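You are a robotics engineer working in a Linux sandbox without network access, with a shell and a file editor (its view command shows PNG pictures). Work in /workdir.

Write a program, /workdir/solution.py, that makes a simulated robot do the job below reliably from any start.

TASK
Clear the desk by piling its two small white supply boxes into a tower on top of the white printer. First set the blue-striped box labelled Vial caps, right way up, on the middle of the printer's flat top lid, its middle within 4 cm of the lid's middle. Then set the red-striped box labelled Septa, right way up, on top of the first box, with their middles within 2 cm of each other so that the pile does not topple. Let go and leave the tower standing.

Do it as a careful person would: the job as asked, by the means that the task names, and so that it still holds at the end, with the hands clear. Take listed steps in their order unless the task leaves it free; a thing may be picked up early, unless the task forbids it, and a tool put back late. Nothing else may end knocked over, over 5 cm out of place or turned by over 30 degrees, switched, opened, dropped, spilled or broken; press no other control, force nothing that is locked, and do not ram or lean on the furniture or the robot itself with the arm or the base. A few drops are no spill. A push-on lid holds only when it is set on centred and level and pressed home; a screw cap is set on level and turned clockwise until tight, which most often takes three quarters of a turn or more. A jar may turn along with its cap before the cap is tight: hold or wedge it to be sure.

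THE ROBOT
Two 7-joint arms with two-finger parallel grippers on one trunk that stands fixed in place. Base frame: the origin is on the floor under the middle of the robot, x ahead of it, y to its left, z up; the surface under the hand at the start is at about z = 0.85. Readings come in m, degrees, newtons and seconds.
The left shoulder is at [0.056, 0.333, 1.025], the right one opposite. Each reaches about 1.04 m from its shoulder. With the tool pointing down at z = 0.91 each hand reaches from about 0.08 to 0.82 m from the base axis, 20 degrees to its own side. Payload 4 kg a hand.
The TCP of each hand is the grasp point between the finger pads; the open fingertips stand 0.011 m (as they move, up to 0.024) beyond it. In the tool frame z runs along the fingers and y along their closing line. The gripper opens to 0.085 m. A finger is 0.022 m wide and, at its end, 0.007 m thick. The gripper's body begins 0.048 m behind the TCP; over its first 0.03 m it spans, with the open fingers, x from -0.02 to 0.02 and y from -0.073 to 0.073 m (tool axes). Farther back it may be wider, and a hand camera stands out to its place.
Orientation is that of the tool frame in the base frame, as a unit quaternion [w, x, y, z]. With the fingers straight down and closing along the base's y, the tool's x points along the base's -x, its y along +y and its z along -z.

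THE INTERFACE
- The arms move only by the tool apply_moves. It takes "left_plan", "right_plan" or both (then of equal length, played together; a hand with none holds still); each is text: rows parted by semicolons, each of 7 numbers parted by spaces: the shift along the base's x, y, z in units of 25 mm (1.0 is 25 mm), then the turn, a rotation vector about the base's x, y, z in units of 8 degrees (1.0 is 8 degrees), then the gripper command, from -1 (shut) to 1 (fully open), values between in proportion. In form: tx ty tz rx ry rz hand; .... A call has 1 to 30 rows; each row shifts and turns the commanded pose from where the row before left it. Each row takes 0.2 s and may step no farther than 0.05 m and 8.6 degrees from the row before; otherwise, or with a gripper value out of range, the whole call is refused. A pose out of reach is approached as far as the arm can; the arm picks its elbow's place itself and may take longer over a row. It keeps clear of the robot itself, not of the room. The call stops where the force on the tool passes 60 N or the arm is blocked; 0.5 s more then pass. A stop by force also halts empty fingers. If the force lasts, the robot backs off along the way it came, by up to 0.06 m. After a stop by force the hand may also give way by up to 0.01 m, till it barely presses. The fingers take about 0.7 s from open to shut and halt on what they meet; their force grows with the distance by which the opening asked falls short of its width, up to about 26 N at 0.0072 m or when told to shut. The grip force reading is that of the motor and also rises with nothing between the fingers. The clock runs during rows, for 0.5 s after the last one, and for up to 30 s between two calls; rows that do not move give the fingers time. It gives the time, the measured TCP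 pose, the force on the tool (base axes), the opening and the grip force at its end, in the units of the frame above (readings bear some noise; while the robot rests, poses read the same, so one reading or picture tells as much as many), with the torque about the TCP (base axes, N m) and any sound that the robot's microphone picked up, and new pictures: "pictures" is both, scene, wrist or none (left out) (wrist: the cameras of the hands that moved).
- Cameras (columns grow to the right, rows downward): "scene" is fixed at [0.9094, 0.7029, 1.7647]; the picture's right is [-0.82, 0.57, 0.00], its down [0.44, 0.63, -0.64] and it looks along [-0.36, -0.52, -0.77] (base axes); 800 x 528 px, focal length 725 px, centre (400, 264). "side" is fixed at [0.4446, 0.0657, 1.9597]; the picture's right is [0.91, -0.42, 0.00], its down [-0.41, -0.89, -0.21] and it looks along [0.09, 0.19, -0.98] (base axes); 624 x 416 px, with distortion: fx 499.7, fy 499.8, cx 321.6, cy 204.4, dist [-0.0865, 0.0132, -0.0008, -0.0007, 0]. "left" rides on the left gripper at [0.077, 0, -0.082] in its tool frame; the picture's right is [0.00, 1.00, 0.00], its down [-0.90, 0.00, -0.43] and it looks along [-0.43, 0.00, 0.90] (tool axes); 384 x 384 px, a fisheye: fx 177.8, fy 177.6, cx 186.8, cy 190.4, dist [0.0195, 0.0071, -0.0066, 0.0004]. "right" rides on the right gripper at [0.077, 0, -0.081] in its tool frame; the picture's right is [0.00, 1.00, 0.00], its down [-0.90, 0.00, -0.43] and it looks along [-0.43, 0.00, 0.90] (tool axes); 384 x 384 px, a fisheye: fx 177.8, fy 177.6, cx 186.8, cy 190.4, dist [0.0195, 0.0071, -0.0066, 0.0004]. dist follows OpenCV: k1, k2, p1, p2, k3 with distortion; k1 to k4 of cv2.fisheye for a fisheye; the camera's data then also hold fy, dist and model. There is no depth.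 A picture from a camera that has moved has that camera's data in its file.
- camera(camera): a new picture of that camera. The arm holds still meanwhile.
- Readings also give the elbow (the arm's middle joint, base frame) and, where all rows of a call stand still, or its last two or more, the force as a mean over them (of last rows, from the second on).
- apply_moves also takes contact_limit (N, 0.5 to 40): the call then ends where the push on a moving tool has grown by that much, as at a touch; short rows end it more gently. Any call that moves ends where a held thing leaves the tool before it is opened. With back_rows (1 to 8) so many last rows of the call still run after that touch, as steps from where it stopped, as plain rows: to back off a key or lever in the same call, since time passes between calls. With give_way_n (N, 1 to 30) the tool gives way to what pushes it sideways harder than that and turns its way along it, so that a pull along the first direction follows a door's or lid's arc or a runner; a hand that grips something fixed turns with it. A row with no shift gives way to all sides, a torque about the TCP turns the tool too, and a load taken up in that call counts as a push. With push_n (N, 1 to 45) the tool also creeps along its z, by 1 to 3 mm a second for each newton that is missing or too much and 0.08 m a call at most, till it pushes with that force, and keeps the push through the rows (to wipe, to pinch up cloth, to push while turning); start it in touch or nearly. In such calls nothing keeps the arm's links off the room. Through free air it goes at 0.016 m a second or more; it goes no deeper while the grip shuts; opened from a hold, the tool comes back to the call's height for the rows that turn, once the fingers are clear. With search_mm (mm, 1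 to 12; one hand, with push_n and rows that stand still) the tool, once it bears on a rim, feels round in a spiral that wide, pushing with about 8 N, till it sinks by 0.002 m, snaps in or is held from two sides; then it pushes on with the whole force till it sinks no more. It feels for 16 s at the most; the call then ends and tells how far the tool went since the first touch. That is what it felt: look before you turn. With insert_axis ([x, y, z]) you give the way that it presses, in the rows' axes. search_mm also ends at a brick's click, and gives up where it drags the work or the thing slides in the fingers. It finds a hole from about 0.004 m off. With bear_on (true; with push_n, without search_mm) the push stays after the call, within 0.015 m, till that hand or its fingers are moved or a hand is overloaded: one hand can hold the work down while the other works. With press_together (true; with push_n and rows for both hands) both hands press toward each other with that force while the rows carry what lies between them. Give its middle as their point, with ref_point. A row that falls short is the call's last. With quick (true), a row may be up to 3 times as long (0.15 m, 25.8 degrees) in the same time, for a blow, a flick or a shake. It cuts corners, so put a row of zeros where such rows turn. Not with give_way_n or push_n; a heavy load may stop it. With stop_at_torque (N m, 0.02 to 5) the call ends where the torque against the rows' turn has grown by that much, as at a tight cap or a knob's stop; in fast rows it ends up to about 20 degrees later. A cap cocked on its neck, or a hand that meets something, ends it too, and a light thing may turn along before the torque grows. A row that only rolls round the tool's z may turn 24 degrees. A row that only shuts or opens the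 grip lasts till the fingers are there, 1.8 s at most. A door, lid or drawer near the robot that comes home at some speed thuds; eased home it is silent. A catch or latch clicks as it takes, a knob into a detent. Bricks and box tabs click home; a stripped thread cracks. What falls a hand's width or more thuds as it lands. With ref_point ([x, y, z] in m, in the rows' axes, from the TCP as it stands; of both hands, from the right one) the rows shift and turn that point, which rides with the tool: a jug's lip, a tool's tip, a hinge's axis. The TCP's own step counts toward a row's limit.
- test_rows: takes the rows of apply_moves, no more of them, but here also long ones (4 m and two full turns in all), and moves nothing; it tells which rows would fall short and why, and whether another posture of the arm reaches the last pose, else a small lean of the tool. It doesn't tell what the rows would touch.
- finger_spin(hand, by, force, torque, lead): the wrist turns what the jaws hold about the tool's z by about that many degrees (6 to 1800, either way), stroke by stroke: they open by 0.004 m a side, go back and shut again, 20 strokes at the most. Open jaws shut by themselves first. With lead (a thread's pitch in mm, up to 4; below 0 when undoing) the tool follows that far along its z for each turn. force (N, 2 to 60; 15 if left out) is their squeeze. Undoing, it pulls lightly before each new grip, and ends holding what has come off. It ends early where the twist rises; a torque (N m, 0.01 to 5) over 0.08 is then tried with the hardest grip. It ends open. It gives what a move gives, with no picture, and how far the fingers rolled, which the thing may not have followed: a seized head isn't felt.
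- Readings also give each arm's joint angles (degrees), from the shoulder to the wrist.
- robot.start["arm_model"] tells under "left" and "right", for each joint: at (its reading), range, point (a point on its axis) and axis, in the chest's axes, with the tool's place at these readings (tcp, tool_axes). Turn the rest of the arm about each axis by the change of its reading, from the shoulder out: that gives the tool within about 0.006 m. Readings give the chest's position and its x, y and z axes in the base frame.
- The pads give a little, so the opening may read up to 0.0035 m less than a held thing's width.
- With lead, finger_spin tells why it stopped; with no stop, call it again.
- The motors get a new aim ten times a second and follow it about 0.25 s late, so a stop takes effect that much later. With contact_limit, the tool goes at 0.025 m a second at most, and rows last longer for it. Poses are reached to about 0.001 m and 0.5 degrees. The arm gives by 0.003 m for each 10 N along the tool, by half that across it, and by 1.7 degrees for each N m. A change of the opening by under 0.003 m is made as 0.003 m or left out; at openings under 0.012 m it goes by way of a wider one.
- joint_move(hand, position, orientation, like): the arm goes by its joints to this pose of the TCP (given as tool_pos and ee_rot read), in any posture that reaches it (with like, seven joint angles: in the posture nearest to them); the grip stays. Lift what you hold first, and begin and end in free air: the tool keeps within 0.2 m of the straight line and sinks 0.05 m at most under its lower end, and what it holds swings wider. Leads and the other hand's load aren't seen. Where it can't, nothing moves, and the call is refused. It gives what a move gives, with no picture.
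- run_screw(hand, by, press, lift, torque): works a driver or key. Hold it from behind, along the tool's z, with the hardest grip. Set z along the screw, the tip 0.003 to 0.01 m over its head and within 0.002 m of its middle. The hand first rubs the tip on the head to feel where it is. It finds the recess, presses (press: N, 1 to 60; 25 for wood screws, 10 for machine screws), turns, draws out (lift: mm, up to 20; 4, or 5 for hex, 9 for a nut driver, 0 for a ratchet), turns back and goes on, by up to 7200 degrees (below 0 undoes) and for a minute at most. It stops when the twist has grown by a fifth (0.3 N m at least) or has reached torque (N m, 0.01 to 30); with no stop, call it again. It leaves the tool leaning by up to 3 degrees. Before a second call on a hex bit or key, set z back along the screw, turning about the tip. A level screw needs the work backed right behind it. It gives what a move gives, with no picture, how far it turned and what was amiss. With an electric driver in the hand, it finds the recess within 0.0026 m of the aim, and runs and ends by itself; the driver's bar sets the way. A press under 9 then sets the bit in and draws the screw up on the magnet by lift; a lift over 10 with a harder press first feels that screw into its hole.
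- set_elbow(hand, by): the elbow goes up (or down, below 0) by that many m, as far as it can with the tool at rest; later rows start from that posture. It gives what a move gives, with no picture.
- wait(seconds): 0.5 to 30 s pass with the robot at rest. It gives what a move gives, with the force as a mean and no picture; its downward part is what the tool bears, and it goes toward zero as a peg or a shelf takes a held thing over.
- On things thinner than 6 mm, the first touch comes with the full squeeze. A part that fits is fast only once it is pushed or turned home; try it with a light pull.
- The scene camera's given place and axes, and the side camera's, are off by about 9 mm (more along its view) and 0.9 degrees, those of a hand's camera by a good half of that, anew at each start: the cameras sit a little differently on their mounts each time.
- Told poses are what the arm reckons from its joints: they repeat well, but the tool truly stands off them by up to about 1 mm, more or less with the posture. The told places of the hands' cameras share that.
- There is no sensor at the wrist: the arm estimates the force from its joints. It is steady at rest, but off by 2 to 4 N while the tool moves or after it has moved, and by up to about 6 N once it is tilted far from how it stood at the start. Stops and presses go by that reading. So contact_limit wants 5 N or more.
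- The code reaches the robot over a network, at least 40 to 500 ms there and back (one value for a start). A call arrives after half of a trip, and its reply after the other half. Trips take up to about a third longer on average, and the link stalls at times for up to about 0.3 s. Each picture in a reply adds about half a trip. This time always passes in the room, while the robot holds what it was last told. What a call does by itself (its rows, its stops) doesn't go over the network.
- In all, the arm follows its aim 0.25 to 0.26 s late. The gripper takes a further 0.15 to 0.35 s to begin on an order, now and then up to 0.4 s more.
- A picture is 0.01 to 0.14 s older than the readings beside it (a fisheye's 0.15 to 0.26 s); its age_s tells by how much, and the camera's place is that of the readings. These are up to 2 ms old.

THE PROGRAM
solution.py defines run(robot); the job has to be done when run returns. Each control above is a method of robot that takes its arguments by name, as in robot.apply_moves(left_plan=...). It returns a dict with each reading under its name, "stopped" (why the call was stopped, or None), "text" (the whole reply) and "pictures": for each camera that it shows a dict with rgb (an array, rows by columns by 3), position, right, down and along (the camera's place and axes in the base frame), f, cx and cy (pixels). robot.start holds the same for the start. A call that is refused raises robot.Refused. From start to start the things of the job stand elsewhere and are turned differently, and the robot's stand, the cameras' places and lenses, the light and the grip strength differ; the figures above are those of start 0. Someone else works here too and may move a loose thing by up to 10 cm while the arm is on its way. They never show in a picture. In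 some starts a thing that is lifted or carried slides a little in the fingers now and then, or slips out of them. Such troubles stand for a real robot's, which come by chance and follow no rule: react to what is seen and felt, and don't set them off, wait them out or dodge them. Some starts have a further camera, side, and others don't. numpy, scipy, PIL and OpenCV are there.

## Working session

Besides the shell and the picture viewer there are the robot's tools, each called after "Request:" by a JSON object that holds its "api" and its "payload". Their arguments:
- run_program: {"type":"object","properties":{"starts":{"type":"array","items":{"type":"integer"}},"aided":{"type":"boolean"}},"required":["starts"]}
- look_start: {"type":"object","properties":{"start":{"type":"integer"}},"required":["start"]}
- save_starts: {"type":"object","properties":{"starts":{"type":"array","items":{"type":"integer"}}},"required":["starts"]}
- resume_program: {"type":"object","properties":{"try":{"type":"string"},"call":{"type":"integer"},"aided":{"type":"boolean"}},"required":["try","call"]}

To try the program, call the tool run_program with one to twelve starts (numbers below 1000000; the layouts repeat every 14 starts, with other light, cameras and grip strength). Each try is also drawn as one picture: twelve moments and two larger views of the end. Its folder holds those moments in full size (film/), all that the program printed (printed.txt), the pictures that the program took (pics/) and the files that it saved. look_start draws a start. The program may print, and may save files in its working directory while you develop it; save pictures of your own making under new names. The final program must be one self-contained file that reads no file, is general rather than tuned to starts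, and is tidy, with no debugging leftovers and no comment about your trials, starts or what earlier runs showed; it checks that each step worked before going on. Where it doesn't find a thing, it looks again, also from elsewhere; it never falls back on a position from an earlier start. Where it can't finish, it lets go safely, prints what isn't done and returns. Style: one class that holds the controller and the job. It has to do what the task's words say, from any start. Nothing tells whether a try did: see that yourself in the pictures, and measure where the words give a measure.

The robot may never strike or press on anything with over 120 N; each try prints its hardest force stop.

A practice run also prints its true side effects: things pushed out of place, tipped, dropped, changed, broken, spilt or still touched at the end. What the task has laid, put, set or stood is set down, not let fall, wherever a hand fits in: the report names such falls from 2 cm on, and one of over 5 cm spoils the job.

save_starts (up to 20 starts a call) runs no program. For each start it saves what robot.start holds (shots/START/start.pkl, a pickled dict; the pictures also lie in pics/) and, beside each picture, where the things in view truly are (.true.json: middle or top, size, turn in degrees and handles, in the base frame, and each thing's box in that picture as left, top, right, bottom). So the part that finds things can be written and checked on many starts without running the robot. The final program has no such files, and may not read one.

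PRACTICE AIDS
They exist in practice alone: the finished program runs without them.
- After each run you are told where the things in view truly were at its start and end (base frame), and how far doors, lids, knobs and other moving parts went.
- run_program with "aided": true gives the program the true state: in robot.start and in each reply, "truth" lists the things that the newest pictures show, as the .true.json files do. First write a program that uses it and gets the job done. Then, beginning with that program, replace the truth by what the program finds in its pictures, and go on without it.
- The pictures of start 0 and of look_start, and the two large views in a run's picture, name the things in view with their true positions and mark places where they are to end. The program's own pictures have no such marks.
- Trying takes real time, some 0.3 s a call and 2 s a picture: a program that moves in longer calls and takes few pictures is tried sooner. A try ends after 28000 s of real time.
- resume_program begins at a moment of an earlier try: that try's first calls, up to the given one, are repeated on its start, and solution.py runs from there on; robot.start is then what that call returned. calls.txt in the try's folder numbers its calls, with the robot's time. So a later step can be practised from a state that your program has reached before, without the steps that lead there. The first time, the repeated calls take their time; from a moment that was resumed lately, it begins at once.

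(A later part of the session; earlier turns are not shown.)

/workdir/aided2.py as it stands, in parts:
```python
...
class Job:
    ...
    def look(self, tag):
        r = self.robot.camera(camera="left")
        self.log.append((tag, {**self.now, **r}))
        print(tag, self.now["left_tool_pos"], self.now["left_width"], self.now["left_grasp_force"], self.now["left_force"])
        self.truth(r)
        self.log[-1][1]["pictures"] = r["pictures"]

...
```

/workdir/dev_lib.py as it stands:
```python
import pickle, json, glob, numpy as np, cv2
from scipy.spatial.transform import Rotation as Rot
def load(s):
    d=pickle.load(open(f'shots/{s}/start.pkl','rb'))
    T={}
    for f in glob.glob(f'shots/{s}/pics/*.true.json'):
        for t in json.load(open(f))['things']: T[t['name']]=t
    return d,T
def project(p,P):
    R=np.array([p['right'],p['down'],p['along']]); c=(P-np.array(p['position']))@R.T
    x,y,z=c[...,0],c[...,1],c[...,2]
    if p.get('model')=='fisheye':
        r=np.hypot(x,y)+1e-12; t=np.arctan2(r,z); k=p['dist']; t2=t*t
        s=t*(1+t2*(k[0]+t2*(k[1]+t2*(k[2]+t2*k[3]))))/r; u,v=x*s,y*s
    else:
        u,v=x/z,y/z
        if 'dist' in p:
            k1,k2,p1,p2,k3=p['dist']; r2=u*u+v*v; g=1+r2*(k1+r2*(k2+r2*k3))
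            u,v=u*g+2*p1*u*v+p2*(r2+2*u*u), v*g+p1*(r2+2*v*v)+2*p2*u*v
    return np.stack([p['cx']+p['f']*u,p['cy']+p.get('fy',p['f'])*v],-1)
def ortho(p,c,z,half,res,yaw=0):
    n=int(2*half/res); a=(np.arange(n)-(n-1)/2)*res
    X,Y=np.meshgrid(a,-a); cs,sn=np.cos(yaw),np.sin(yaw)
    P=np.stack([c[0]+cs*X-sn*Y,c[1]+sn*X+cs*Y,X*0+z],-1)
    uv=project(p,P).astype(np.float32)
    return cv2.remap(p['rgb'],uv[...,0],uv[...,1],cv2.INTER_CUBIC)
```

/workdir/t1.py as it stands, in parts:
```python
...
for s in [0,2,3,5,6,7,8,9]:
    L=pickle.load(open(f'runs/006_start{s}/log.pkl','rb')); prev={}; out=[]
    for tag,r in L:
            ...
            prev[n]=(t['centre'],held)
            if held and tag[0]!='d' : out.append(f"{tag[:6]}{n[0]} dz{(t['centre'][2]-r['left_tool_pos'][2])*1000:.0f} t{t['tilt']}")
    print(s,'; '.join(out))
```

```bash
cd /workdir; cat > dev_tex.py <<'E'
from dev_lib import *
from scipy.optimize import minimize
from scipy.ndimage import map_coordinates
SIZE={'vial':(0.09,0.07,0.05),'septa':(0.07,0.07,0.045)}
def world(pose,uv):
    R=Rot.from_rotvec(pose[3:]).as_matrix(); return pose[:3]+uv@R[:,:2].T
res={}
for name in SIZE:
    L_,W_,H_=SIZE[name]; pats=[]
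    for run in sorted(glob.glob('runs/00[36]_start*')):
        for tag,r in pickle.load(open(run+'/log.pkl','rb')):
            if tag!='near '+name: continue
            t=[t for t in r['truth'] if t['name'].startswith(name+' ')][0]; p=r['pictures']['left']
            if np.linalg.norm(np.subtract(t['centre'][:2],r['left_tool_pos'][:2]))>0.03: continue
            cam=np.array(p['position']); 
            R0=Rot.from_euler('z',t['yaw'],degrees=True); c0=np.array(t['centre'])+[0,0,H_/2]
            loc=R0.inv().apply(cam-c0)
            if abs(loc[0])>L_/2-0.005 or abs(loc[1])>W_/2-0.005: continue
            im=p['rgb'][...,2 if name=='vial' else 0].astype(np.float32)
            s=np.linspace(-.45,.45,25); E=[];N=[]
            for sg in(-1,1):
                E+=[np.c_[s*L_,s*0+sg*W_/2],np.c_[s*0+sg*L_/2,s*W_]]; N+=[np.c_[s*0,s*0+sg],np.c_[s*0+sg,s*0]]
            E=np.vstack(E);N=np.vstack(N)
            def pose(x): return np.r_[c0+x[:3]*1e-3,(Rot.from_rotvec([0,0,x[3]*0.02])*R0).as_rotvec()]
            def samp(x,pts,img):
                uv=project(p,world(pose(x),pts)); return map_coordinates(img,[uv[:,1],uv[:,0]],order=1)
            x=np.zeros(4)
            for d,sig in((0.004,3),(0.0015,1),(0.0007,0.5)):
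                img=cv2.GaussianBlur(im,(0,0),sig)
                o=minimize(lambda x:-(samp(x,E-N*d,img)-samp(x,E+N*d,img)).mean(),x,method='Powell'); x=o.x
            X,Y=np.meshgrid((np.arange(int(L_*4000+40))-(L_*4000+39)/2)/4000,-(np.arange(int(W_*4000+40))-(W_*4000+39)/2)/4000)
            uv=project(p,world(pose(x),np.c_[X.ravel(),Y.ravel()])).reshape(*X.shape,2).astype(np.float32)
            pat=cv2.remap(p['rgb'],uv[...,0],uv[...,1],cv2.INTER_CUBIC).astype(np.float32)
            pat/=np.percentile(pat[30:-30,30:-30].reshape(-1,3),75,axis=0)
            print(name,run,x.round(1),round(-o.fun)); pats.append(pat)
    res[name]=np.median(pats,0)
pickle.dump(res,open('tex.pkl','wb'))
ims=[]
for n,v in res.items():
    im=cv2.resize(np.clip(v*220,0,255).astype(np.uint8)[:,:,::-1],None,fx=2.5,fy=2.5,interpolation=cv2.INTER_CUBIC)
    for k in range(0,100,10):
        cv2.putText(im,str(k),(50+k*10-8,40),0,0.5,(0,255,255));cv2.line(im,(50+k*10,42),(50+k*10,55),(0,255,0)); cv2.putText(im,str(k),(10,55+k*10),0,0.5,(0,255,255)); cv2.line(im,(40,50+k*10),(55,50+k*10),(0,255,0))
    ims.append(im)
cv2.imwrite('view/a.png',np.hstack(ims))
E
python3 dev_tex.py
```

```text
vial runs/003_start0 [-3.2  2.8  0.7 -0.2] 80
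vial runs/003_start1 [-0.1 -7.  -2.4  0.2] 66
vial runs/003_start4 [-1.5 -0.2 -2.   0.1] 87
vial runs/006_start0 [-2.5  3.   1.2  0.3] 79
vial runs/006_start2 [ 2.9  0.9 -9.9 -0.5] 107
vial runs/006_start3 [ 3.4 -1.   4.5 -0. ] 120
vial runs/006_start5 [ 3.8  5.6 -2.7  0.2] 69
vial runs/006_start6 [-2.5  5.9 -1.  -0.4] 81
vial runs/006_start7 [-4.3  4.7 -6.3 -0.5] 76
vial runs/006_start8 [ 1.  -6.  -5.9 -0.8] 70
vial runs/006_start9 [-2.5 -4.3 -6.2 -0.6] 72
septa runs/003_start0 [ 0.9 -4.1  1.4 -0.2] 95
septa runs/003_start1 [-1.4 -7.4  0.2 -0.2] 83
septa runs/003_start4 [-0.1 -0.3 -0.9 -0.2] 93
septa runs/006_start0 [ 0.9 -4.3  1.7 -0.3] 88
septa runs/006_start2 [  2.8   1.  -10.   -0.3] 111
septa runs/006_start3 [0.9 2.8 5.  0.1] 115
septa runs/006_start5 [-2.5 -6.4 -2.6  0.8] 81
septa runs/006_start6 [-3.3 -4.9 -0.5  0. ] 90
septa runs/006_start7 [-5.  -5.  -4.7 -0.5] 85
septa runs/006_start8 [ 1.6 -5.5 -4.9 -0.5] 77
septa runs/006_start9 [ 2.4  3.1 -6.1 -0. ] 80
septa runs/006_start9 [ 3.3  4.1 -5.4 -0.5] 92
septa runs/006_start9 [-3.  -4.  -5.9 -0.2] 79
```

View /workdir/view/a.png

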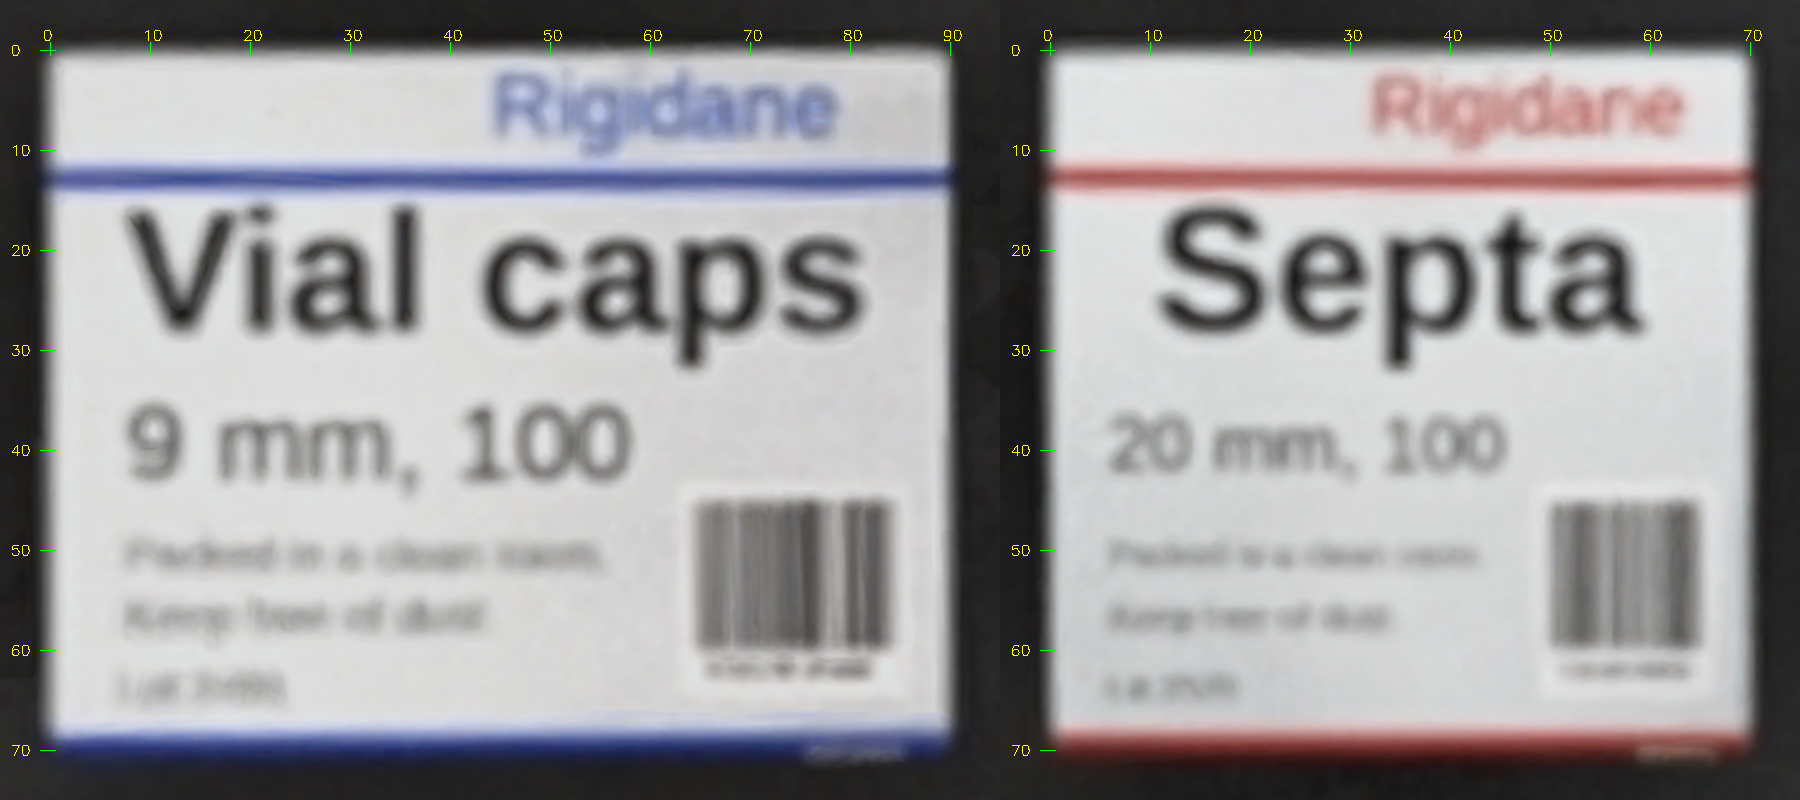

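```bash
cd /workdir; cat > vis.py <<'E'
import cv2
import numpy as np
from scipy.optimize import least_squares
from scipy.spatial.transform import Rotation

UP = np.array([0.0, 0.0, 1.0])
SIZE = {"vial": np.array([0.09, 0.07, 0.05]), "septa": np.array([0.07, 0.07, 0.045])}
PRINT = {
    "vial": [("Rigidane", 44.5, 2.3, 78.7, 10.5, 0.5), ("", 0, 11.7, 90, 14, 0.7), ("Vial", 7.5, 15.7, 37, 28.3, 0.85),
             ("caps", 43, 18.7, 81.5, 31.8, 0.85), ("9 mm, 100", 7.7, 35.4, 58.2, 44.5, 0.55), ("", 7.5, 48.7, 56, 52.3, 0.25),
             ("", 7.5, 54.7, 44, 58.5, 0.25), ("", 7, 62.2, 24, 65.6, 0.22), ("", 64.5, 45, 84, 60, 0.55),
             ("", 65.5, 60.8, 82.5, 63, 0.4), ("", 0, 68.3, 90, 70, 0.75)],
    "septa": [("Rigidane", 32, 2.3, 63.5, 10.2, 0.5), ("", 0, 11.7, 70, 14, 0.65), ("Septa", 11, 15.5, 59, 31.8, 0.85),
              ("20 mm, 100", 6, 36.5, 45.6, 43.5, 0.45), ("", 6, 49, 43, 52, 0.22), ("", 6, 55, 34.5, 58.3, 0.25),
              ("", 5.5, 62.4, 19, 65.4, 0.2), ("", 50, 45, 65, 60, 0.5), ("", 51, 60.8, 64, 63, 0.3), ("", 0, 68.3, 70, 70, 0.7)],
}
def draw_label(size, items, k=4):
    sheet = np.ones((round(size[1] * 1000) * k, round(size[0] * 1000) * k), np.float32)
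    for text, *corners, ink in items:
        mark = np.zeros((120, 700), np.uint8)
        cv2.putText(mark, text, (20, 80), cv2.FONT_HERSHEY_SIMPLEX, 2.5, 255, 9, cv2.LINE_AA)
        x, y, w, h = cv2.boundingRect(mark)
        mark = mark[y:y + h, x:x + w] / np.float32(255) if text else np.ones((1, 1), np.float32)
        x0, y0, x1, y1 = (round(v * k) for v in corners)
        sheet[y0:y1, x0:x1] *= 1 - ink * cv2.resize(mark, (x1 - x0, y1 - y0), interpolation=cv2.INTER_AREA)
    return sheet
E
cat > dev_tpl.py <<'E'
import pickle,numpy as np,cv2,vis,sys
T=pickle.load(open(sys.argv[1],'rb')); ims=[]; OUT={}
for n,items in vis.PRINT.items():
    g=T[n][20:-20,20:-20,1]; 
    white=cv2.GaussianBlur(cv2.morphologyEx(g,cv2.MORPH_CLOSE,np.ones((85,85))),(0,0),30); g=g/white
    B=lambda a,s:cv2.GaussianBlur(a,(0,0),s)
    g=g/np.percentile(g,70); gb=B(g,3)
    items=[list(i) for i in items]
    cost=lambda it:((B(vis.draw_label(vis.SIZE[n],it),4.3)-gb)[6:-6,10:-10]**2).mean()
    best=cost(items)
    for rnd in range(4):
        for it in items:
            for k in range(1,6):
                if (k in(1,3) and it[3]-it[1]>69) or (k==4 and it[4]==70): continue
                for d in ((-.25,.25) if k<5 else (-.05,.05)):
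                    while True:
                        old=it[k]; it[k]=round(round(old/abs(d))*abs(d)+d,2)
                        c=cost(items) if it[5]<=0.96 and it[4]<=70 and it[4]-it[2]>1 else 9
                        if c<best: best=c
                        else: it[k]=old; break
    print(n,best,[tuple(i) for i in items])
    s=B(vis.draw_label(vis.SIZE[n],items),3); ims.append(np.vstack([g,s]))
cv2.imwrite('view/a.png',cv2.resize(np.clip(np.hstack(ims)*220,0,255),None,fx=1.5,fy=1.5))
E
python3 dev_tpl.py tex.pkl
```

```text
vial 0.0020439557 [('Rigidane', 44.75, 2.0, 78.75, 10.5, 0.5), ('', 0, 12.0, 90, 14, 0.65), ('Vial', 7.5, 15.5, 37, 28.5, 0.7), ('caps', 42.75, 18.75, 81.0, 32.25, 0.65), ('9 mm, 100', 7.75, 35.25, 57.5, 44.5, 0.5), ('', 7.5, 49.75, 55.75, 51.75, 0.25), ('', 7.0, 55.75, 43.75, 57.75, 0.25), ('', 7.5, 63.0, 23.5, 65.0, 0.22), ('', 64.75, 45.25, 84.25, 60.0, 0.45), ('', 66.25, 61.25, 82.5, 62.5, 0.4), ('', 0, 68.5, 90, 70, 0.8)]
septa 0.0019907914 [('Rigidane', 32.5, 2.3, 63.25, 10.2, 0.5), ('', 0, 12.0, 70, 13.75, 0.7), ('Septa', 11.5, 15.5, 59.25, 32.0, 0.7), ('20 mm, 100', 6.0, 36.5, 45.0, 43.25, 0.45), ('', 5.75, 50.0, 43.25, 51.5, 0.25), ('', 5.25, 56.25, 34.25, 57.75, 0.25), ('', 5.75, 62.75, 19.25, 65.0, 0.2), ('', 50.25, 45.5, 65.25, 59.75, 0.4), ('', 52.25, 61.5, 64.25, 62.75, 0.3), ('', 0, 68.3, 70, 70, 0.65)][ WARN:0@1.727] global loadsave.cpp:1063 imwrite_ Unsupported depth image for selected encoder is fallbacked to CV_8U.
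```

View /workdir/view/a.png

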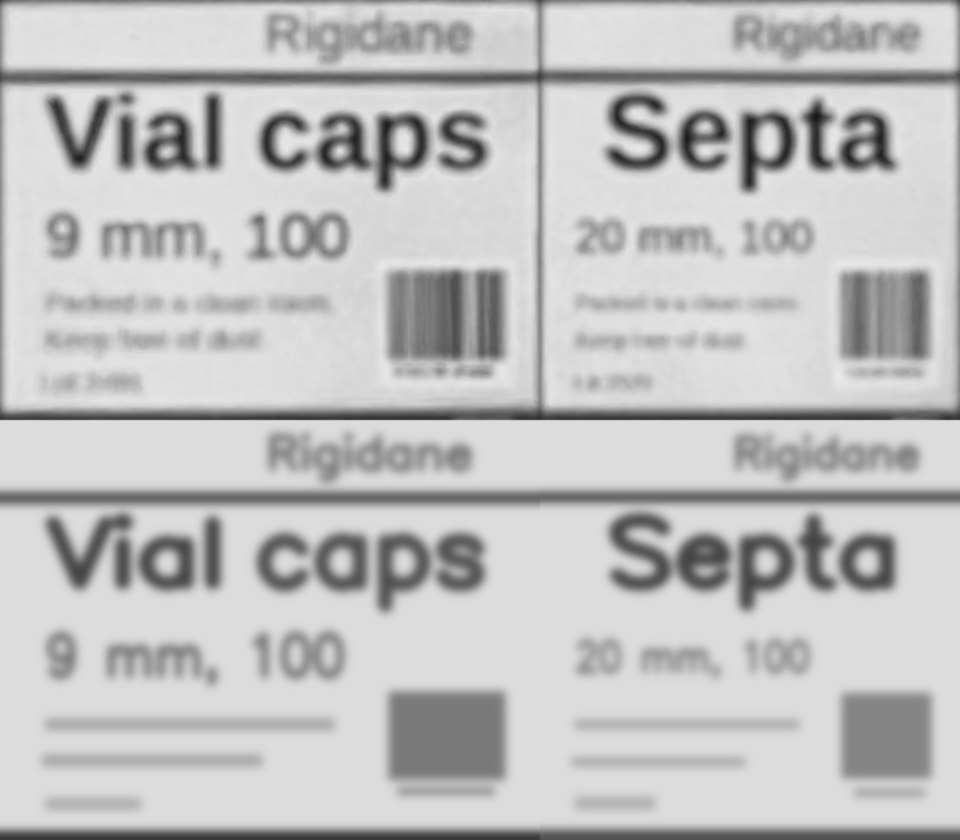

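```bash
cd /workdir && ls && cat solution.py
```

```text
aided1.py
aided2.py
dev_feas.py
dev_kin.py
dev_lib.py
dev_list.py
dev_mont.py
dev_show.py
dev_tex.py
dev_tpl.py
pics
runs
shots
solution.py
start0
t1.py
tex.pkl
view
vis.py
import pickle
import numpy as np
from scipy.spatial.transform import Rotation

UP = np.array([0.0, 0.0, 1.0])
SIZE = {"vial": np.array([0.09, 0.07, 0.05]), "septa": np.array([0.07, 0.07, 0.045])}
LID_HEIGHT = 0.178
HAND = np.array(
    [[x, s * y, z, r] for s in (-1, 1) for x, y, z, r in [
        (-0.006, 0.046, 0.006, 0.007), (0.006, 0.046, 0.006, 0.007), (0, 0.047, -0.014, 0.011),
        (0, 0.051, -0.036, 0.014), (0, 0.054, -0.062, 0.021), (0, 0.025, -0.072, 0.022),
        (0.06, 0.03, -0.16, 0.04)]]
    + [[0.08, 0, -0.09, 0.035], [0, 0, -0.11, 0.044], [0, 0, -0.16, 0.055], [0, 0, -0.21, 0.065],
       [0, 0, -0.26, 0.075]])


def wrap(a):
    return (a + np.pi) % (2 * np.pi) - np.pi


def ahead(heading):
    return np.stack([np.cos(heading), np.sin(heading), 0 * heading], -1)


def about_z(a):
    return Rotation.from_rotvec(a * UP).as_matrix()


def tool_axes(stance):
    h, lean = ahead(stance[..., 3]), stance[..., 4:5]
    z = np.sin(lean) * h - np.cos(lean) * UP
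    x = np.cos(lean) * h + np.sin(lean) * UP
    return np.stack([x, np.cross(z, x), z], -1)


def raised(stance, by):
    return stance + np.array([0, 0, by, 0, 0])


def between(way, step, turn):
    out = []
    for a, b in zip(way, way[1:]):
        d = b - a
        n = int(max(np.linalg.norm(d[:3]) / step, np.linalg.norm(d[3:]) / np.radians(turn))) + 1
        out += [a + d * i / n for i in range(1, n + 1)]
    return np.array(out)


class Job:
    def __init__(self, robot):
        self.robot, self.now = robot, robot.start
        m = robot.start["arm_model"]["left"]
        axes, origin = np.array(robot.start["chest axes"]).T, np.array(robot.start["chest position"])
        self.q0, self.limits = np.radians(m["at"]), np.radians(m["range"])
        self.points = np.array(m["point"]) @ axes.T + origin
        self.axes = np.array(m["axis"]) @ axes.T
        self.axes /= np.linalg.norm(self.axes, axis=1)[:, None]
        self.tcp0, self.tool0 = axes @ m["tcp"] + origin, axes @ np.array(m["tool_axes"]).T
        self.desk, self.grip, self.stance = 0.85, 1.0, None
        self.log = [("start", robot.start)]
        self.boxes = {}
        self.truth(robot.start)

    def truth(self, r):
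        for t in r.get("truth", []):
            n = {"vial cap box": "vial", "septa box": "septa"}.get(t["name"])
            if n:
                self.boxes[n] = np.array([*t["centre"], np.radians(t["yaw"])])
                print("   truth", n, t["centre"], t["yaw"], t["tilt"])
            if t["name"] == "printer top":
                self.printer = np.array([*t["top"], 0.0])

    def look(self, tag):
        r = self.robot.camera(camera="left")
        self.log.append((tag, {**self.now, **r}))
        print(tag, self.now["left_tool_pos"], self.now["left_width"], self.now["left_grasp_force"], self.now["left_force"])
        self.truth(r)
        self.log[-1][1]["pictures"] = r["pictures"]

    def forward(self, q):
        R, t = np.tile(np.eye(3), (len(q), 1, 1)), np.zeros((len(q), 3))
        points, axes = [], []
        for p, a, angle in zip(self.points, self.axes, (q - self.q0).T):
            points.append(R @ p + t)
            axes.append(R @ a)
            R = R @ Rotation.from_rotvec(angle[:, None] * a).as_matrix()
            t = points[-1] - R @ p
        return R @ self.tcp0 + t, R @ self.tool0, np.stack(points, 1), np.stack(axes, 1)

    def solve(self, q, stance, rounds):
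        aim = tool_axes(stance)
        for _ in range(rounds):
            tcp, R, points, axes = self.forward(q)
            err = np.hstack([stance[:3] - tcp, Rotation.from_matrix(aim @ R.transpose(0, 2, 1)).as_rotvec()])
            Jt = np.concatenate([np.cross(axes, tcp[:, None] - points), axes], 2)
            dq = (Jt @ np.linalg.solve(Jt.transpose(0, 2, 1) @ Jt + 2e-5 * np.eye(6), err[..., None]))[..., 0]
            q = q + dq / np.maximum(1, np.abs(dq).max(1, keepdims=True) / 0.35)
        return q, np.abs(err).max(1) < 0.002

    def postures(self, stance):
        s = np.arange(-60, 61, 15.0)
        seeds = np.stack([-0.8 * s, 30 + 0 * s, -s, 70 + 0 * s, 0.5 * s, 30 + 0 * s, 0 * s], 1)
        q, ok = self.solve(np.radians(seeds), stance, 25)
        return q[ok]

    def obstacles(self, but):
        R, p = about_z(self.printer[3]), self.printer[:3]
        solids = [((0, 0, -0.1), (0.135, 0.17, 0.1)), ((-0.21, 0, -0.18), (0.1, 0.115, 0.035)),
                  ((0.2, 0.72, 0), (0.27, 0.5, 0.6)), ((0.15, -0.85, 0), (0.35, 0.5, 0.2)),
                  ((0, 0, -LID_HEIGHT - 0.5), (2, 2, 0.5))]
        out = [(p + R @ c, R, np.array(h)) for c, h in solids]
        out.append((np.array([0, 0, 1.2]), np.eye(3), np.array([0.05, 0.05, 0.6])))
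        return out + [(b[:3], about_z(b[3]), SIZE[n] / 2) for n, b in self.boxes.items() if n != but]

    def clearance(self, q, solids):
        tcp, R, points, _ = self.forward(q)
        share = np.linspace(0, 1, 5)[:, None]
        links = [points[:, a, None] * (1 - share) + points[:, b, None] * share for a, b in ((2, 3), (3, 5))]
        centres = np.concatenate([tcp[:, None] + HAND[:, :3] @ R.transpose(0, 2, 1)] + links, 1)
        radii = np.r_[HAND[:, 3], np.full(10, 0.085)]
        gaps = [np.linalg.norm(np.maximum(np.abs((centres - c) @ A) - h, 0), axis=2) - radii for c, A, h in solids]
        return np.min(gaps, axis=(0, 2)), points[:, 3, 2]

    def rate(self, q, way, solids):
        """Follow the way from each posture; give the end postures and a mark for each (below 0: unfit)."""
        track, ok = [q], np.ones(len(q), bool)
        for stance in between(way, 0.03, 7):
            q, reached = self.solve(q, stance, 3)
            track.append(q)
            ok &= reached
        track = np.array(track)
        room = np.degrees(np.minimum(track - self.limits[:, 0], self.limits[:, 1] - track).min((0, 2)))
        jerk = np.degrees(np.abs(np.diff(track, axis=0)).max((0, 2)))
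        gap, elbow = (v.reshape(len(track), -1).min(0) for v in self.clearance(track.reshape(-1, 7), solids))
        mark = np.min([(room - 7) / 15, (28 - jerk) / 10, (gap - 0.002) / 0.008, (elbow - 1.05) / 0.2], 0)
        return q, np.where(ok, mark, -9)

    def grasp(self, name, box, heading, lean):
        length, _, height = SIZE[name]
        sink = 0.016
        back = max(0.0, length / 2 - (0.029 - sink * np.cos(lean)) / max(np.sin(lean), 0.1))
        return np.r_[box[:3] - back * ahead(heading) + (height / 2 - sink) * UP, heading, lean]

    def headings(self, name, box):
        sides = 4 if SIZE[name][0] == SIZE[name][1] else 2
        return wrap(box[3] + np.arange(sides) * 2 * np.pi / sides)

    def lean(self):
        d = self.printer[:3] + 0.12 * UP - self.points[1]
        for lean in np.radians(np.arange(35, 66, 1.0)):
            if np.hypot(np.hypot(*d[:2]) - 0.03 - 0.31 * np.sin(lean), d[2] + 0.31 * np.cos(lean)) < 0.70:
                break
        return lean

    def gate(self):
        d = self.printer[:3] - self.points[1]
        heading = np.arctan2(d[1], d[0])
        return np.r_[self.printer[:3] - 0.25 * ahead(heading) + 0.12 * UP, heading, self.lean()]

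    def plan_fetch(self, name, box):
        gate, solids, best = self.gate(), self.obstacles(name), (-9, None, None)
        starts = self.postures(gate)
        _, onward = self.rate(starts, [gate, gate + np.r_[0.23 * ahead(gate[3]), 0, 0]], solids)
        for heading in self.headings(name, box):
            grasp = self.grasp(name, box, heading, gate[4])
            _, marks = self.rate(starts, [gate, raised(grasp, 0.08), grasp], solids)
            marks = np.minimum(marks, onward + 0.3)
            if marks.max() > best[0]:
                best = marks.max(), starts[marks.argmax()], grasp
        return best

    def plan_turn(self, name, box):
        gate, solids, best = self.gate(), self.obstacles(name), (-9,)
        starts = self.postures(gate)
        for aim in np.radians([90, 115, 65]):
            d = box[:3] - self.points[1]
            turn = wrap(2 * (np.arctan2(d[1], d[0]) + aim - box[3])) / 2
            after = box + [0, 0, 0, turn]
            later = self.plan_fetch(name, after)[0]
            for heading in self.headings(name, box):
                grasp = self.grasp(name, box, heading, np.radians(10))
                rest = self.grasp(name, after, heading + turn, np.radians(10))
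                _, marks = self.rate(starts, [gate, raised(grasp, 0.08), grasp, raised(grasp, 0.06), raised(rest, 0.06), rest, raised(rest, 0.15)], solids)
                marks = np.minimum(marks, later)
                if marks.max() > best[0]:
                    best = marks.max(), starts[marks.argmax()], grasp, rest
        return best

    def pose(self, hand="left"):
        return np.array(self.now[hand + "_tool_pos"]), Rotation.from_quat(self.now[hand + "_ee_rot"], scalar_first=True).as_matrix()

    def rows(self, stances):
        p, R = self.pose()
        rows = []
        for s in stances:
            A = tool_axes(s)
            turn = Rotation.from_matrix(A @ R.T).as_rotvec(degrees=True)
            rows.append(" ".join(f"{v:.4f}" for v in [*(s[:3] - p) / 0.025, *turn / 8, self.grip]))
            p, R = s[:3], A
        return ";".join(rows)

    def here(self):
        p, R = self.pose()
        heading = np.arctan2(R[0, 1], -R[1, 1])
        heading = self.stance[3] + wrap(heading - self.stance[3])
        return np.r_[p, heading, np.arctan2(R[2, 0], -R[2, 2])]

    def move(self, *way, step=0.03, turn=6, **guard):
        stances = between([self.here(), *way], step, turn)
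        for i in range(0, len(stances), 30):
            self.now = self.robot.apply_moves(left_plan=self.rows(stances[i:i + 30]), **guard)
            self.stance = stances[i:i + 30][-1]
            if self.now["stopped"]:
                print("STOPPED", self.now["stopped"], self.now["left_tool_pos"], self.now["left_force"])
                return False
        0 and print("  move err", np.round((self.here() - way[-1]) * [1000, 1000, 1000, 57.3, 57.3], 1), self.now["left_joint angles"], self.now["clock"])
        return True

    def fingers(self, grip):
        self.grip = grip
        self.now = self.robot.apply_moves(left_plan=f"0 0 0 0 0 0 {grip}")

    def take_posture(self, stance, q):
        self.now = self.robot.joint_move(hand="left", position=stance[:3].tolist(), orientation=Rotation.from_matrix(tool_axes(stance)).as_quat(scalar_first=True).tolist(), like=np.degrees(q).tolist())
        self.stance = stance
        print("  posture", np.degrees(q).round(1), self.now["left_joint angles"], self.now["stopped"], self.now["clock"])

    def pick(self, name, grasp):
        self.move(raised(grasp, 0.08))
        self.look("above " + name)
        grasp = self.grasp(name, self.boxes[name], grasp[3] + wrap(2 * (self.boxes[name][3] - grasp[3]) * 2) / 4, grasp[4])
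        self.move(raised(grasp, 0.045))
        self.look("near " + name)
        self.move(grasp, step=0.005, contact_limit=10)
        self.fingers(0.0625 / 0.0425 - 1)
        if self.now["left_grasp_force"] < 18.5:
            self.fingers(0.0595 / 0.0425 - 1)
        self.look("gripped " + name)
        return grasp

    def carry(self, *way, **k):
        ok = self.move(*way, **k)
        if not ok or self.now["left_width"] < 0.066 or self.now["left_grasp_force"] < 10:
            print("LOST", self.now["left_tool_pos"], self.now["left_width"], self.now["left_grasp_force"], self.now["clock"], [l for l in self.now["text"].split("\n") if "sound" in l])
            self.look("lost")
            self.fingers(1)
            self.move(np.r_[self.here()[:2], max(self.here()[2], 1.0) + 0.03, self.here()[3:]])
            self.look("lost2")
            raise LookupError

    def put(self, name, rest):
        self.carry(raised(rest, 0.015), step=0.01)
        self.move(raised(rest, -0.008), step=0.0015, contact_limit=6)
        print("touch at", self.here()[2] - rest[2])
        self.look("down " + name)
        self.fingers(1)

    def run(self):
        self.now = self.robot.apply_moves(right_plan=";".join(["%.4f %.4f %.4f 0 0 0 1" % tuple((np.array([0.4, -0.25, 1.2]) - self.pose("right")[0]) / 0.025 / 10)] * 10))
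        gate = self.gate()
        print("gate", gate)
        q = self.postures(gate)
        self.take_posture(gate + [-0.05, 0, 0.12, 0, -0.1], q[len(q) // 2])
        self.look("high gate")
        self.move(np.array([0.5, 0.35, 1.15, 0, 0]))
        self.look("survey")
        for name in SIZE:
          for attempt in range(4):
           try:
            mark, q, grasp = self.plan_fetch(name, self.boxes[name])
            print("fetch", name, mark, grasp)
            if mark < 0.2:
                mark, q, grasp, rest = self.plan_turn(name, self.boxes[name])
                print("turn", mark, grasp, rest)
                self.take_posture(gate, q)
                g2 = self.pick(name, grasp)
                rest[:2] += g2[:2] - grasp[:2]
                self.carry(raised(g2, 0.06), raised(rest, 0.06), step=0.015)
                self.put(name, rest)
                self.move(raised(rest, 0.15))
                self.look("turned")
                mark, q, grasp = self.plan_fetch(name, self.boxes[name])
                print("fetch", name, mark, grasp)
            self.take_posture(gate, q)
            grasp = self.pick(name, grasp)
            self.carry(raised(grasp, 0.08), step=0.015)
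            self.carry(gate, step=0.025)
            self.look("carried " + name)
            base = self.printer[:3] - [0.01, 0, 0] if name == "vial" else self.boxes["vial"][:3] + 0.025 * UP
            rest = self.grasp(name, base + SIZE[name][2] / 2 * UP, gate[3], gate[4])
            self.carry(np.r_[rest[:2], gate[2:]], step=0.025)
            self.look("over " + name)
            self.put(name, rest)
            self.move(rest + [-0.04, 0, 0.04, 0, 0], step=0.01)
            self.look("off " + name)
            self.move(gate + [0.1, 0, 0.04, 0, 0])
            self.look("back " + name)
            self.move(gate)
            break
           except LookupError:
            pass


def run(robot):
    job = Job(robot)
    try:
        job.run()
    finally:
        pickle.dump(job.log, open("log.pkl", "wb"))
        print("\n" * 1500)
```

```bash
cd /workdir && cat dev_lib.py vis.py dev_tex.py dev_show.py && ls runs
```

```text
import pickle, json, glob, numpy as np, cv2
from scipy.spatial.transform import Rotation as Rot
def load(s):
    d=pickle.load(open(f'shots/{s}/start.pkl','rb'))
    T={}
    for f in glob.glob(f'shots/{s}/pics/*.true.json'):
        for t in json.load(open(f))['things']: T[t['name']]=t
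    return d,T
def project(p,P):
    R=np.array([p['right'],p['down'],p['along']]); c=(P-np.array(p['position']))@R.T
    x,y,z=c[...,0],c[...,1],c[...,2]
    if p.get('model')=='fisheye':
        r=np.hypot(x,y)+1e-12; t=np.arctan2(r,z); k=p['dist']; t2=t*t
        s=t*(1+t2*(k[0]+t2*(k[1]+t2*(k[2]+t2*k[3]))))/r; u,v=x*s,y*s
    else:
        u,v=x/z,y/z
        if 'dist' in p:
            k1,k2,p1,p2,k3=p['dist']; r2=u*u+v*v; g=1+r2*(k1+r2*(k2+r2*k3))
            u,v=u*g+2*p1*u*v+p2*(r2+2*u*u), v*g+p1*(r2+2*v*v)+2*p2*u*v
    return np.stack([p['cx']+p['f']*u,p['cy']+p.get('fy',p['f'])*v],-1)
def ortho(p,c,z,half,res,yaw=0):
    n=int(2*half/res); a=(np.arange(n)-(n-1)/2)*res
    X,Y=np.meshgrid(a,-a); cs,sn=np.cos(yaw),np.sin(yaw)
    P=np.stack([c[0]+cs*X-sn*Y,c[1]+sn*X+cs*Y,X*0+z],-1)
    uv=project(p,P).astype(np.float32)
    return cv2.remap(p['rgb'],uv[...,0],uv[...,1],cv2.INTER_CUBIC)
import cv2
import numpy as np
from scipy.optimize import least_squares
from scipy.spatial.transform import Rotation

UP = np.array([0.0, 0.0, 1.0])
SIZE = {"vial": np.array([0.09, 0.07, 0.05]), "septa": np.array([0.07, 0.07, 0.045])}
PRINT = {
    "vial": [("Rigidane", 44.5, 2.3, 78.7, 10.5, 0.5), ("", 0, 11.7, 90, 14, 0.7), ("Vial", 7.5, 15.7, 37, 28.3, 0.85),
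             ("caps", 43, 18.7, 81.5, 31.8, 0.85), ("9 mm, 100", 7.7, 35.4, 58.2, 44.5, 0.55), ("", 7.5, 48.7, 56, 52.3, 0.25),
             ("", 7.5, 54.7, 44, 58.5, 0.25), ("", 7, 62.2, 24, 65.6, 0.22), ("", 64.5, 45, 84, 60, 0.55),
             ("", 65.5, 60.8, 82.5, 63, 0.4), ("", 0, 68.3, 90, 70, 0.75)],
    "septa": [("Rigidane", 32, 2.3, 63.5, 10.2, 0.5), ("", 0, 11.7, 70, 14, 0.65), ("Septa", 11, 15.5, 59, 31.8, 0.85),
              ("20 mm, 100", 6, 36.5, 45.6, 43.5, 0.45), ("", 6, 49, 43, 52, 0.22), ("", 6, 55, 34.5, 58.3, 0.25),
              ("", 5.5, 62.4, 19, 65.4, 0.2), ("", 50, 45, 65, 60, 0.5), ("", 51, 60.8, 64, 63, 0.3), ("", 0, 68.3, 70, 70, 0.7)],
}
def draw_label(size, items, k=4):
    sheet = np.ones((round(size[1] * 1000) * k, round(size[0] * 1000) * k), np.float32)
    for text, *corners, ink in items:
        mark = np.zeros((120, 700), np.uint8)
        cv2.putText(mark, text, (20, 80), cv2.FONT_HERSHEY_SIMPLEX, 2.5, 255, 9, cv2.LINE_AA)
        x, y, w, h = cv2.boundingRect(mark)
        mark = mark[y:y + h, x:x + w] / np.float32(255) if text else np.ones((1, 1), np.float32)
        x0, y0, x1, y1 = (round(v * k) for v in corners)
        sheet[y0:y1, x0:x1] *= 1 - ink * cv2.resize(mark, (x1 - x0, y1 - y0), interpolation=cv2.INTER_AREA)
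    return sheet
from dev_lib import *
from scipy.optimize import minimize
from scipy.ndimage import map_coordinates
SIZE={'vial':(0.09,0.07,0.05),'septa':(0.07,0.07,0.045)}
def world(pose,uv):
    R=Rot.from_rotvec(pose[3:]).as_matrix(); return pose[:3]+uv@R[:,:2].T
res={}
for name in SIZE:
    L_,W_,H_=SIZE[name]; pats=[]
    for run in sorted(glob.glob('runs/00[36]_start*')):
        for tag,r in pickle.load(open(run+'/log.pkl','rb')):
            if tag!='near '+name: continue
            t=[t for t in r['truth'] if t['name'].startswith(name+' ')][0]; p=r['pictures']['left']
            if np.linalg.norm(np.subtract(t['centre'][:2],r['left_tool_pos'][:2]))>0.03: continue
            cam=np.array(p['position']); 
            R0=Rot.from_euler('z',t['yaw'],degrees=True); c0=np.array(t['centre'])+[0,0,H_/2]
            loc=R0.inv().apply(cam-c0)
            if abs(loc[0])>L_/2-0.005 or abs(loc[1])>W_/2-0.005: continue
            im=p['rgb'][...,2 if name=='vial' else 0].astype(np.float32)
            s=np.linspace(-.45,.45,25); E=[];N=[]
            for sg in(-1,1):
                E+=[np.c_[s*L_,s*0+sg*W_/2],np.c_[s*0+sg*L_/2,s*W_]]; N+=[np.c_[s*0,s*0+sg],np.c_[s*0+sg,s*0]]
            E=np.vstack(E);N=np.vstack(N)
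            def pose(x): return np.r_[c0+x[:3]*1e-3,(Rot.from_rotvec([0,0,x[3]*0.02])*R0).as_rotvec()]
            def samp(x,pts,img):
                uv=project(p,world(pose(x),pts)); return map_coordinates(img,[uv[:,1],uv[:,0]],order=1)
            x=np.zeros(4)
            for d,sig in((0.004,3),(0.0015,1),(0.0007,0.5)):
                img=cv2.GaussianBlur(im,(0,0),sig)
                o=minimize(lambda x:-(samp(x,E-N*d,img)-samp(x,E+N*d,img)).mean(),x,method='Powell'); x=o.x
            X,Y=np.meshgrid((np.arange(int(L_*4000+40))-(L_*4000+39)/2)/4000,-(np.arange(int(W_*4000+40))-(W_*4000+39)/2)/4000)
            uv=project(p,world(pose(x),np.c_[X.ravel(),Y.ravel()])).reshape(*X.shape,2).astype(np.float32)
            pat=cv2.remap(p['rgb'],uv[...,0],uv[...,1],cv2.INTER_CUBIC).astype(np.float32)
            pat/=np.percentile(pat[30:-30,30:-30].reshape(-1,3),75,axis=0)
            print(name,run,x.round(1),round(-o.fun)); pats.append(pat)
    res[name]=np.median(pats,0)
pickle.dump(res,open('tex.pkl','wb'))
ims=[]
for n,v in res.items():
    im=cv2.resize(np.clip(v*220,0,255).astype(np.uint8)[:,:,::-1],None,fx=2.5,fy=2.5,interpolation=cv2.INTER_CUBIC)
    for k in range(0,100,10):
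        cv2.putText(im,str(k),(50+k*10-8,40),0,0.5,(0,255,255));cv2.line(im,(50+k*10,42),(50+k*10,55),(0,255,0)); cv2.putText(im,str(k),(10,55+k*10),0,0.5,(0,255,255)); cv2.line(im,(40,50+k*10),(55,50+k*10),(0,255,0))
    ims.append(im)
cv2.imwrite('view/a.png',np.hstack(ims))
import pickle,sys,cv2,numpy as np
L=pickle.load(open(sys.argv[1]+'/log.pkl','rb')); ims=[]
sel=sys.argv[4:]
sc=float(sys.argv[3])
for tag,r in L:
    if 'left' not in r.get('pictures',{}): continue
    if sel and not any(tag.startswith(s) for s in sel): continue
    im=cv2.resize(r['pictures']['left']['rgb'][:,:,::-1],None,fx=sc,fy=sc,interpolation=cv2.INTER_CUBIC); cv2.putText(im,tag,(5,18),0,0.6,(0,255,255),2); ims.append(im)
cols=int(1920//ims[0].shape[1])
while len(ims)%cols: ims.append(ims[0]*0)
cv2.imwrite(sys.argv[2],np.vstack([np.hstack(ims[i:i+cols]) for i in range(0,len(ims),cols)]))
002_start4
003_start0
003_start1
003_start4
004_start0
004_start1
005_start1
005_start4
006_start0
006_start2
006_start3
006_start5
006_start6
006_start7
006_start8
006_start9
```

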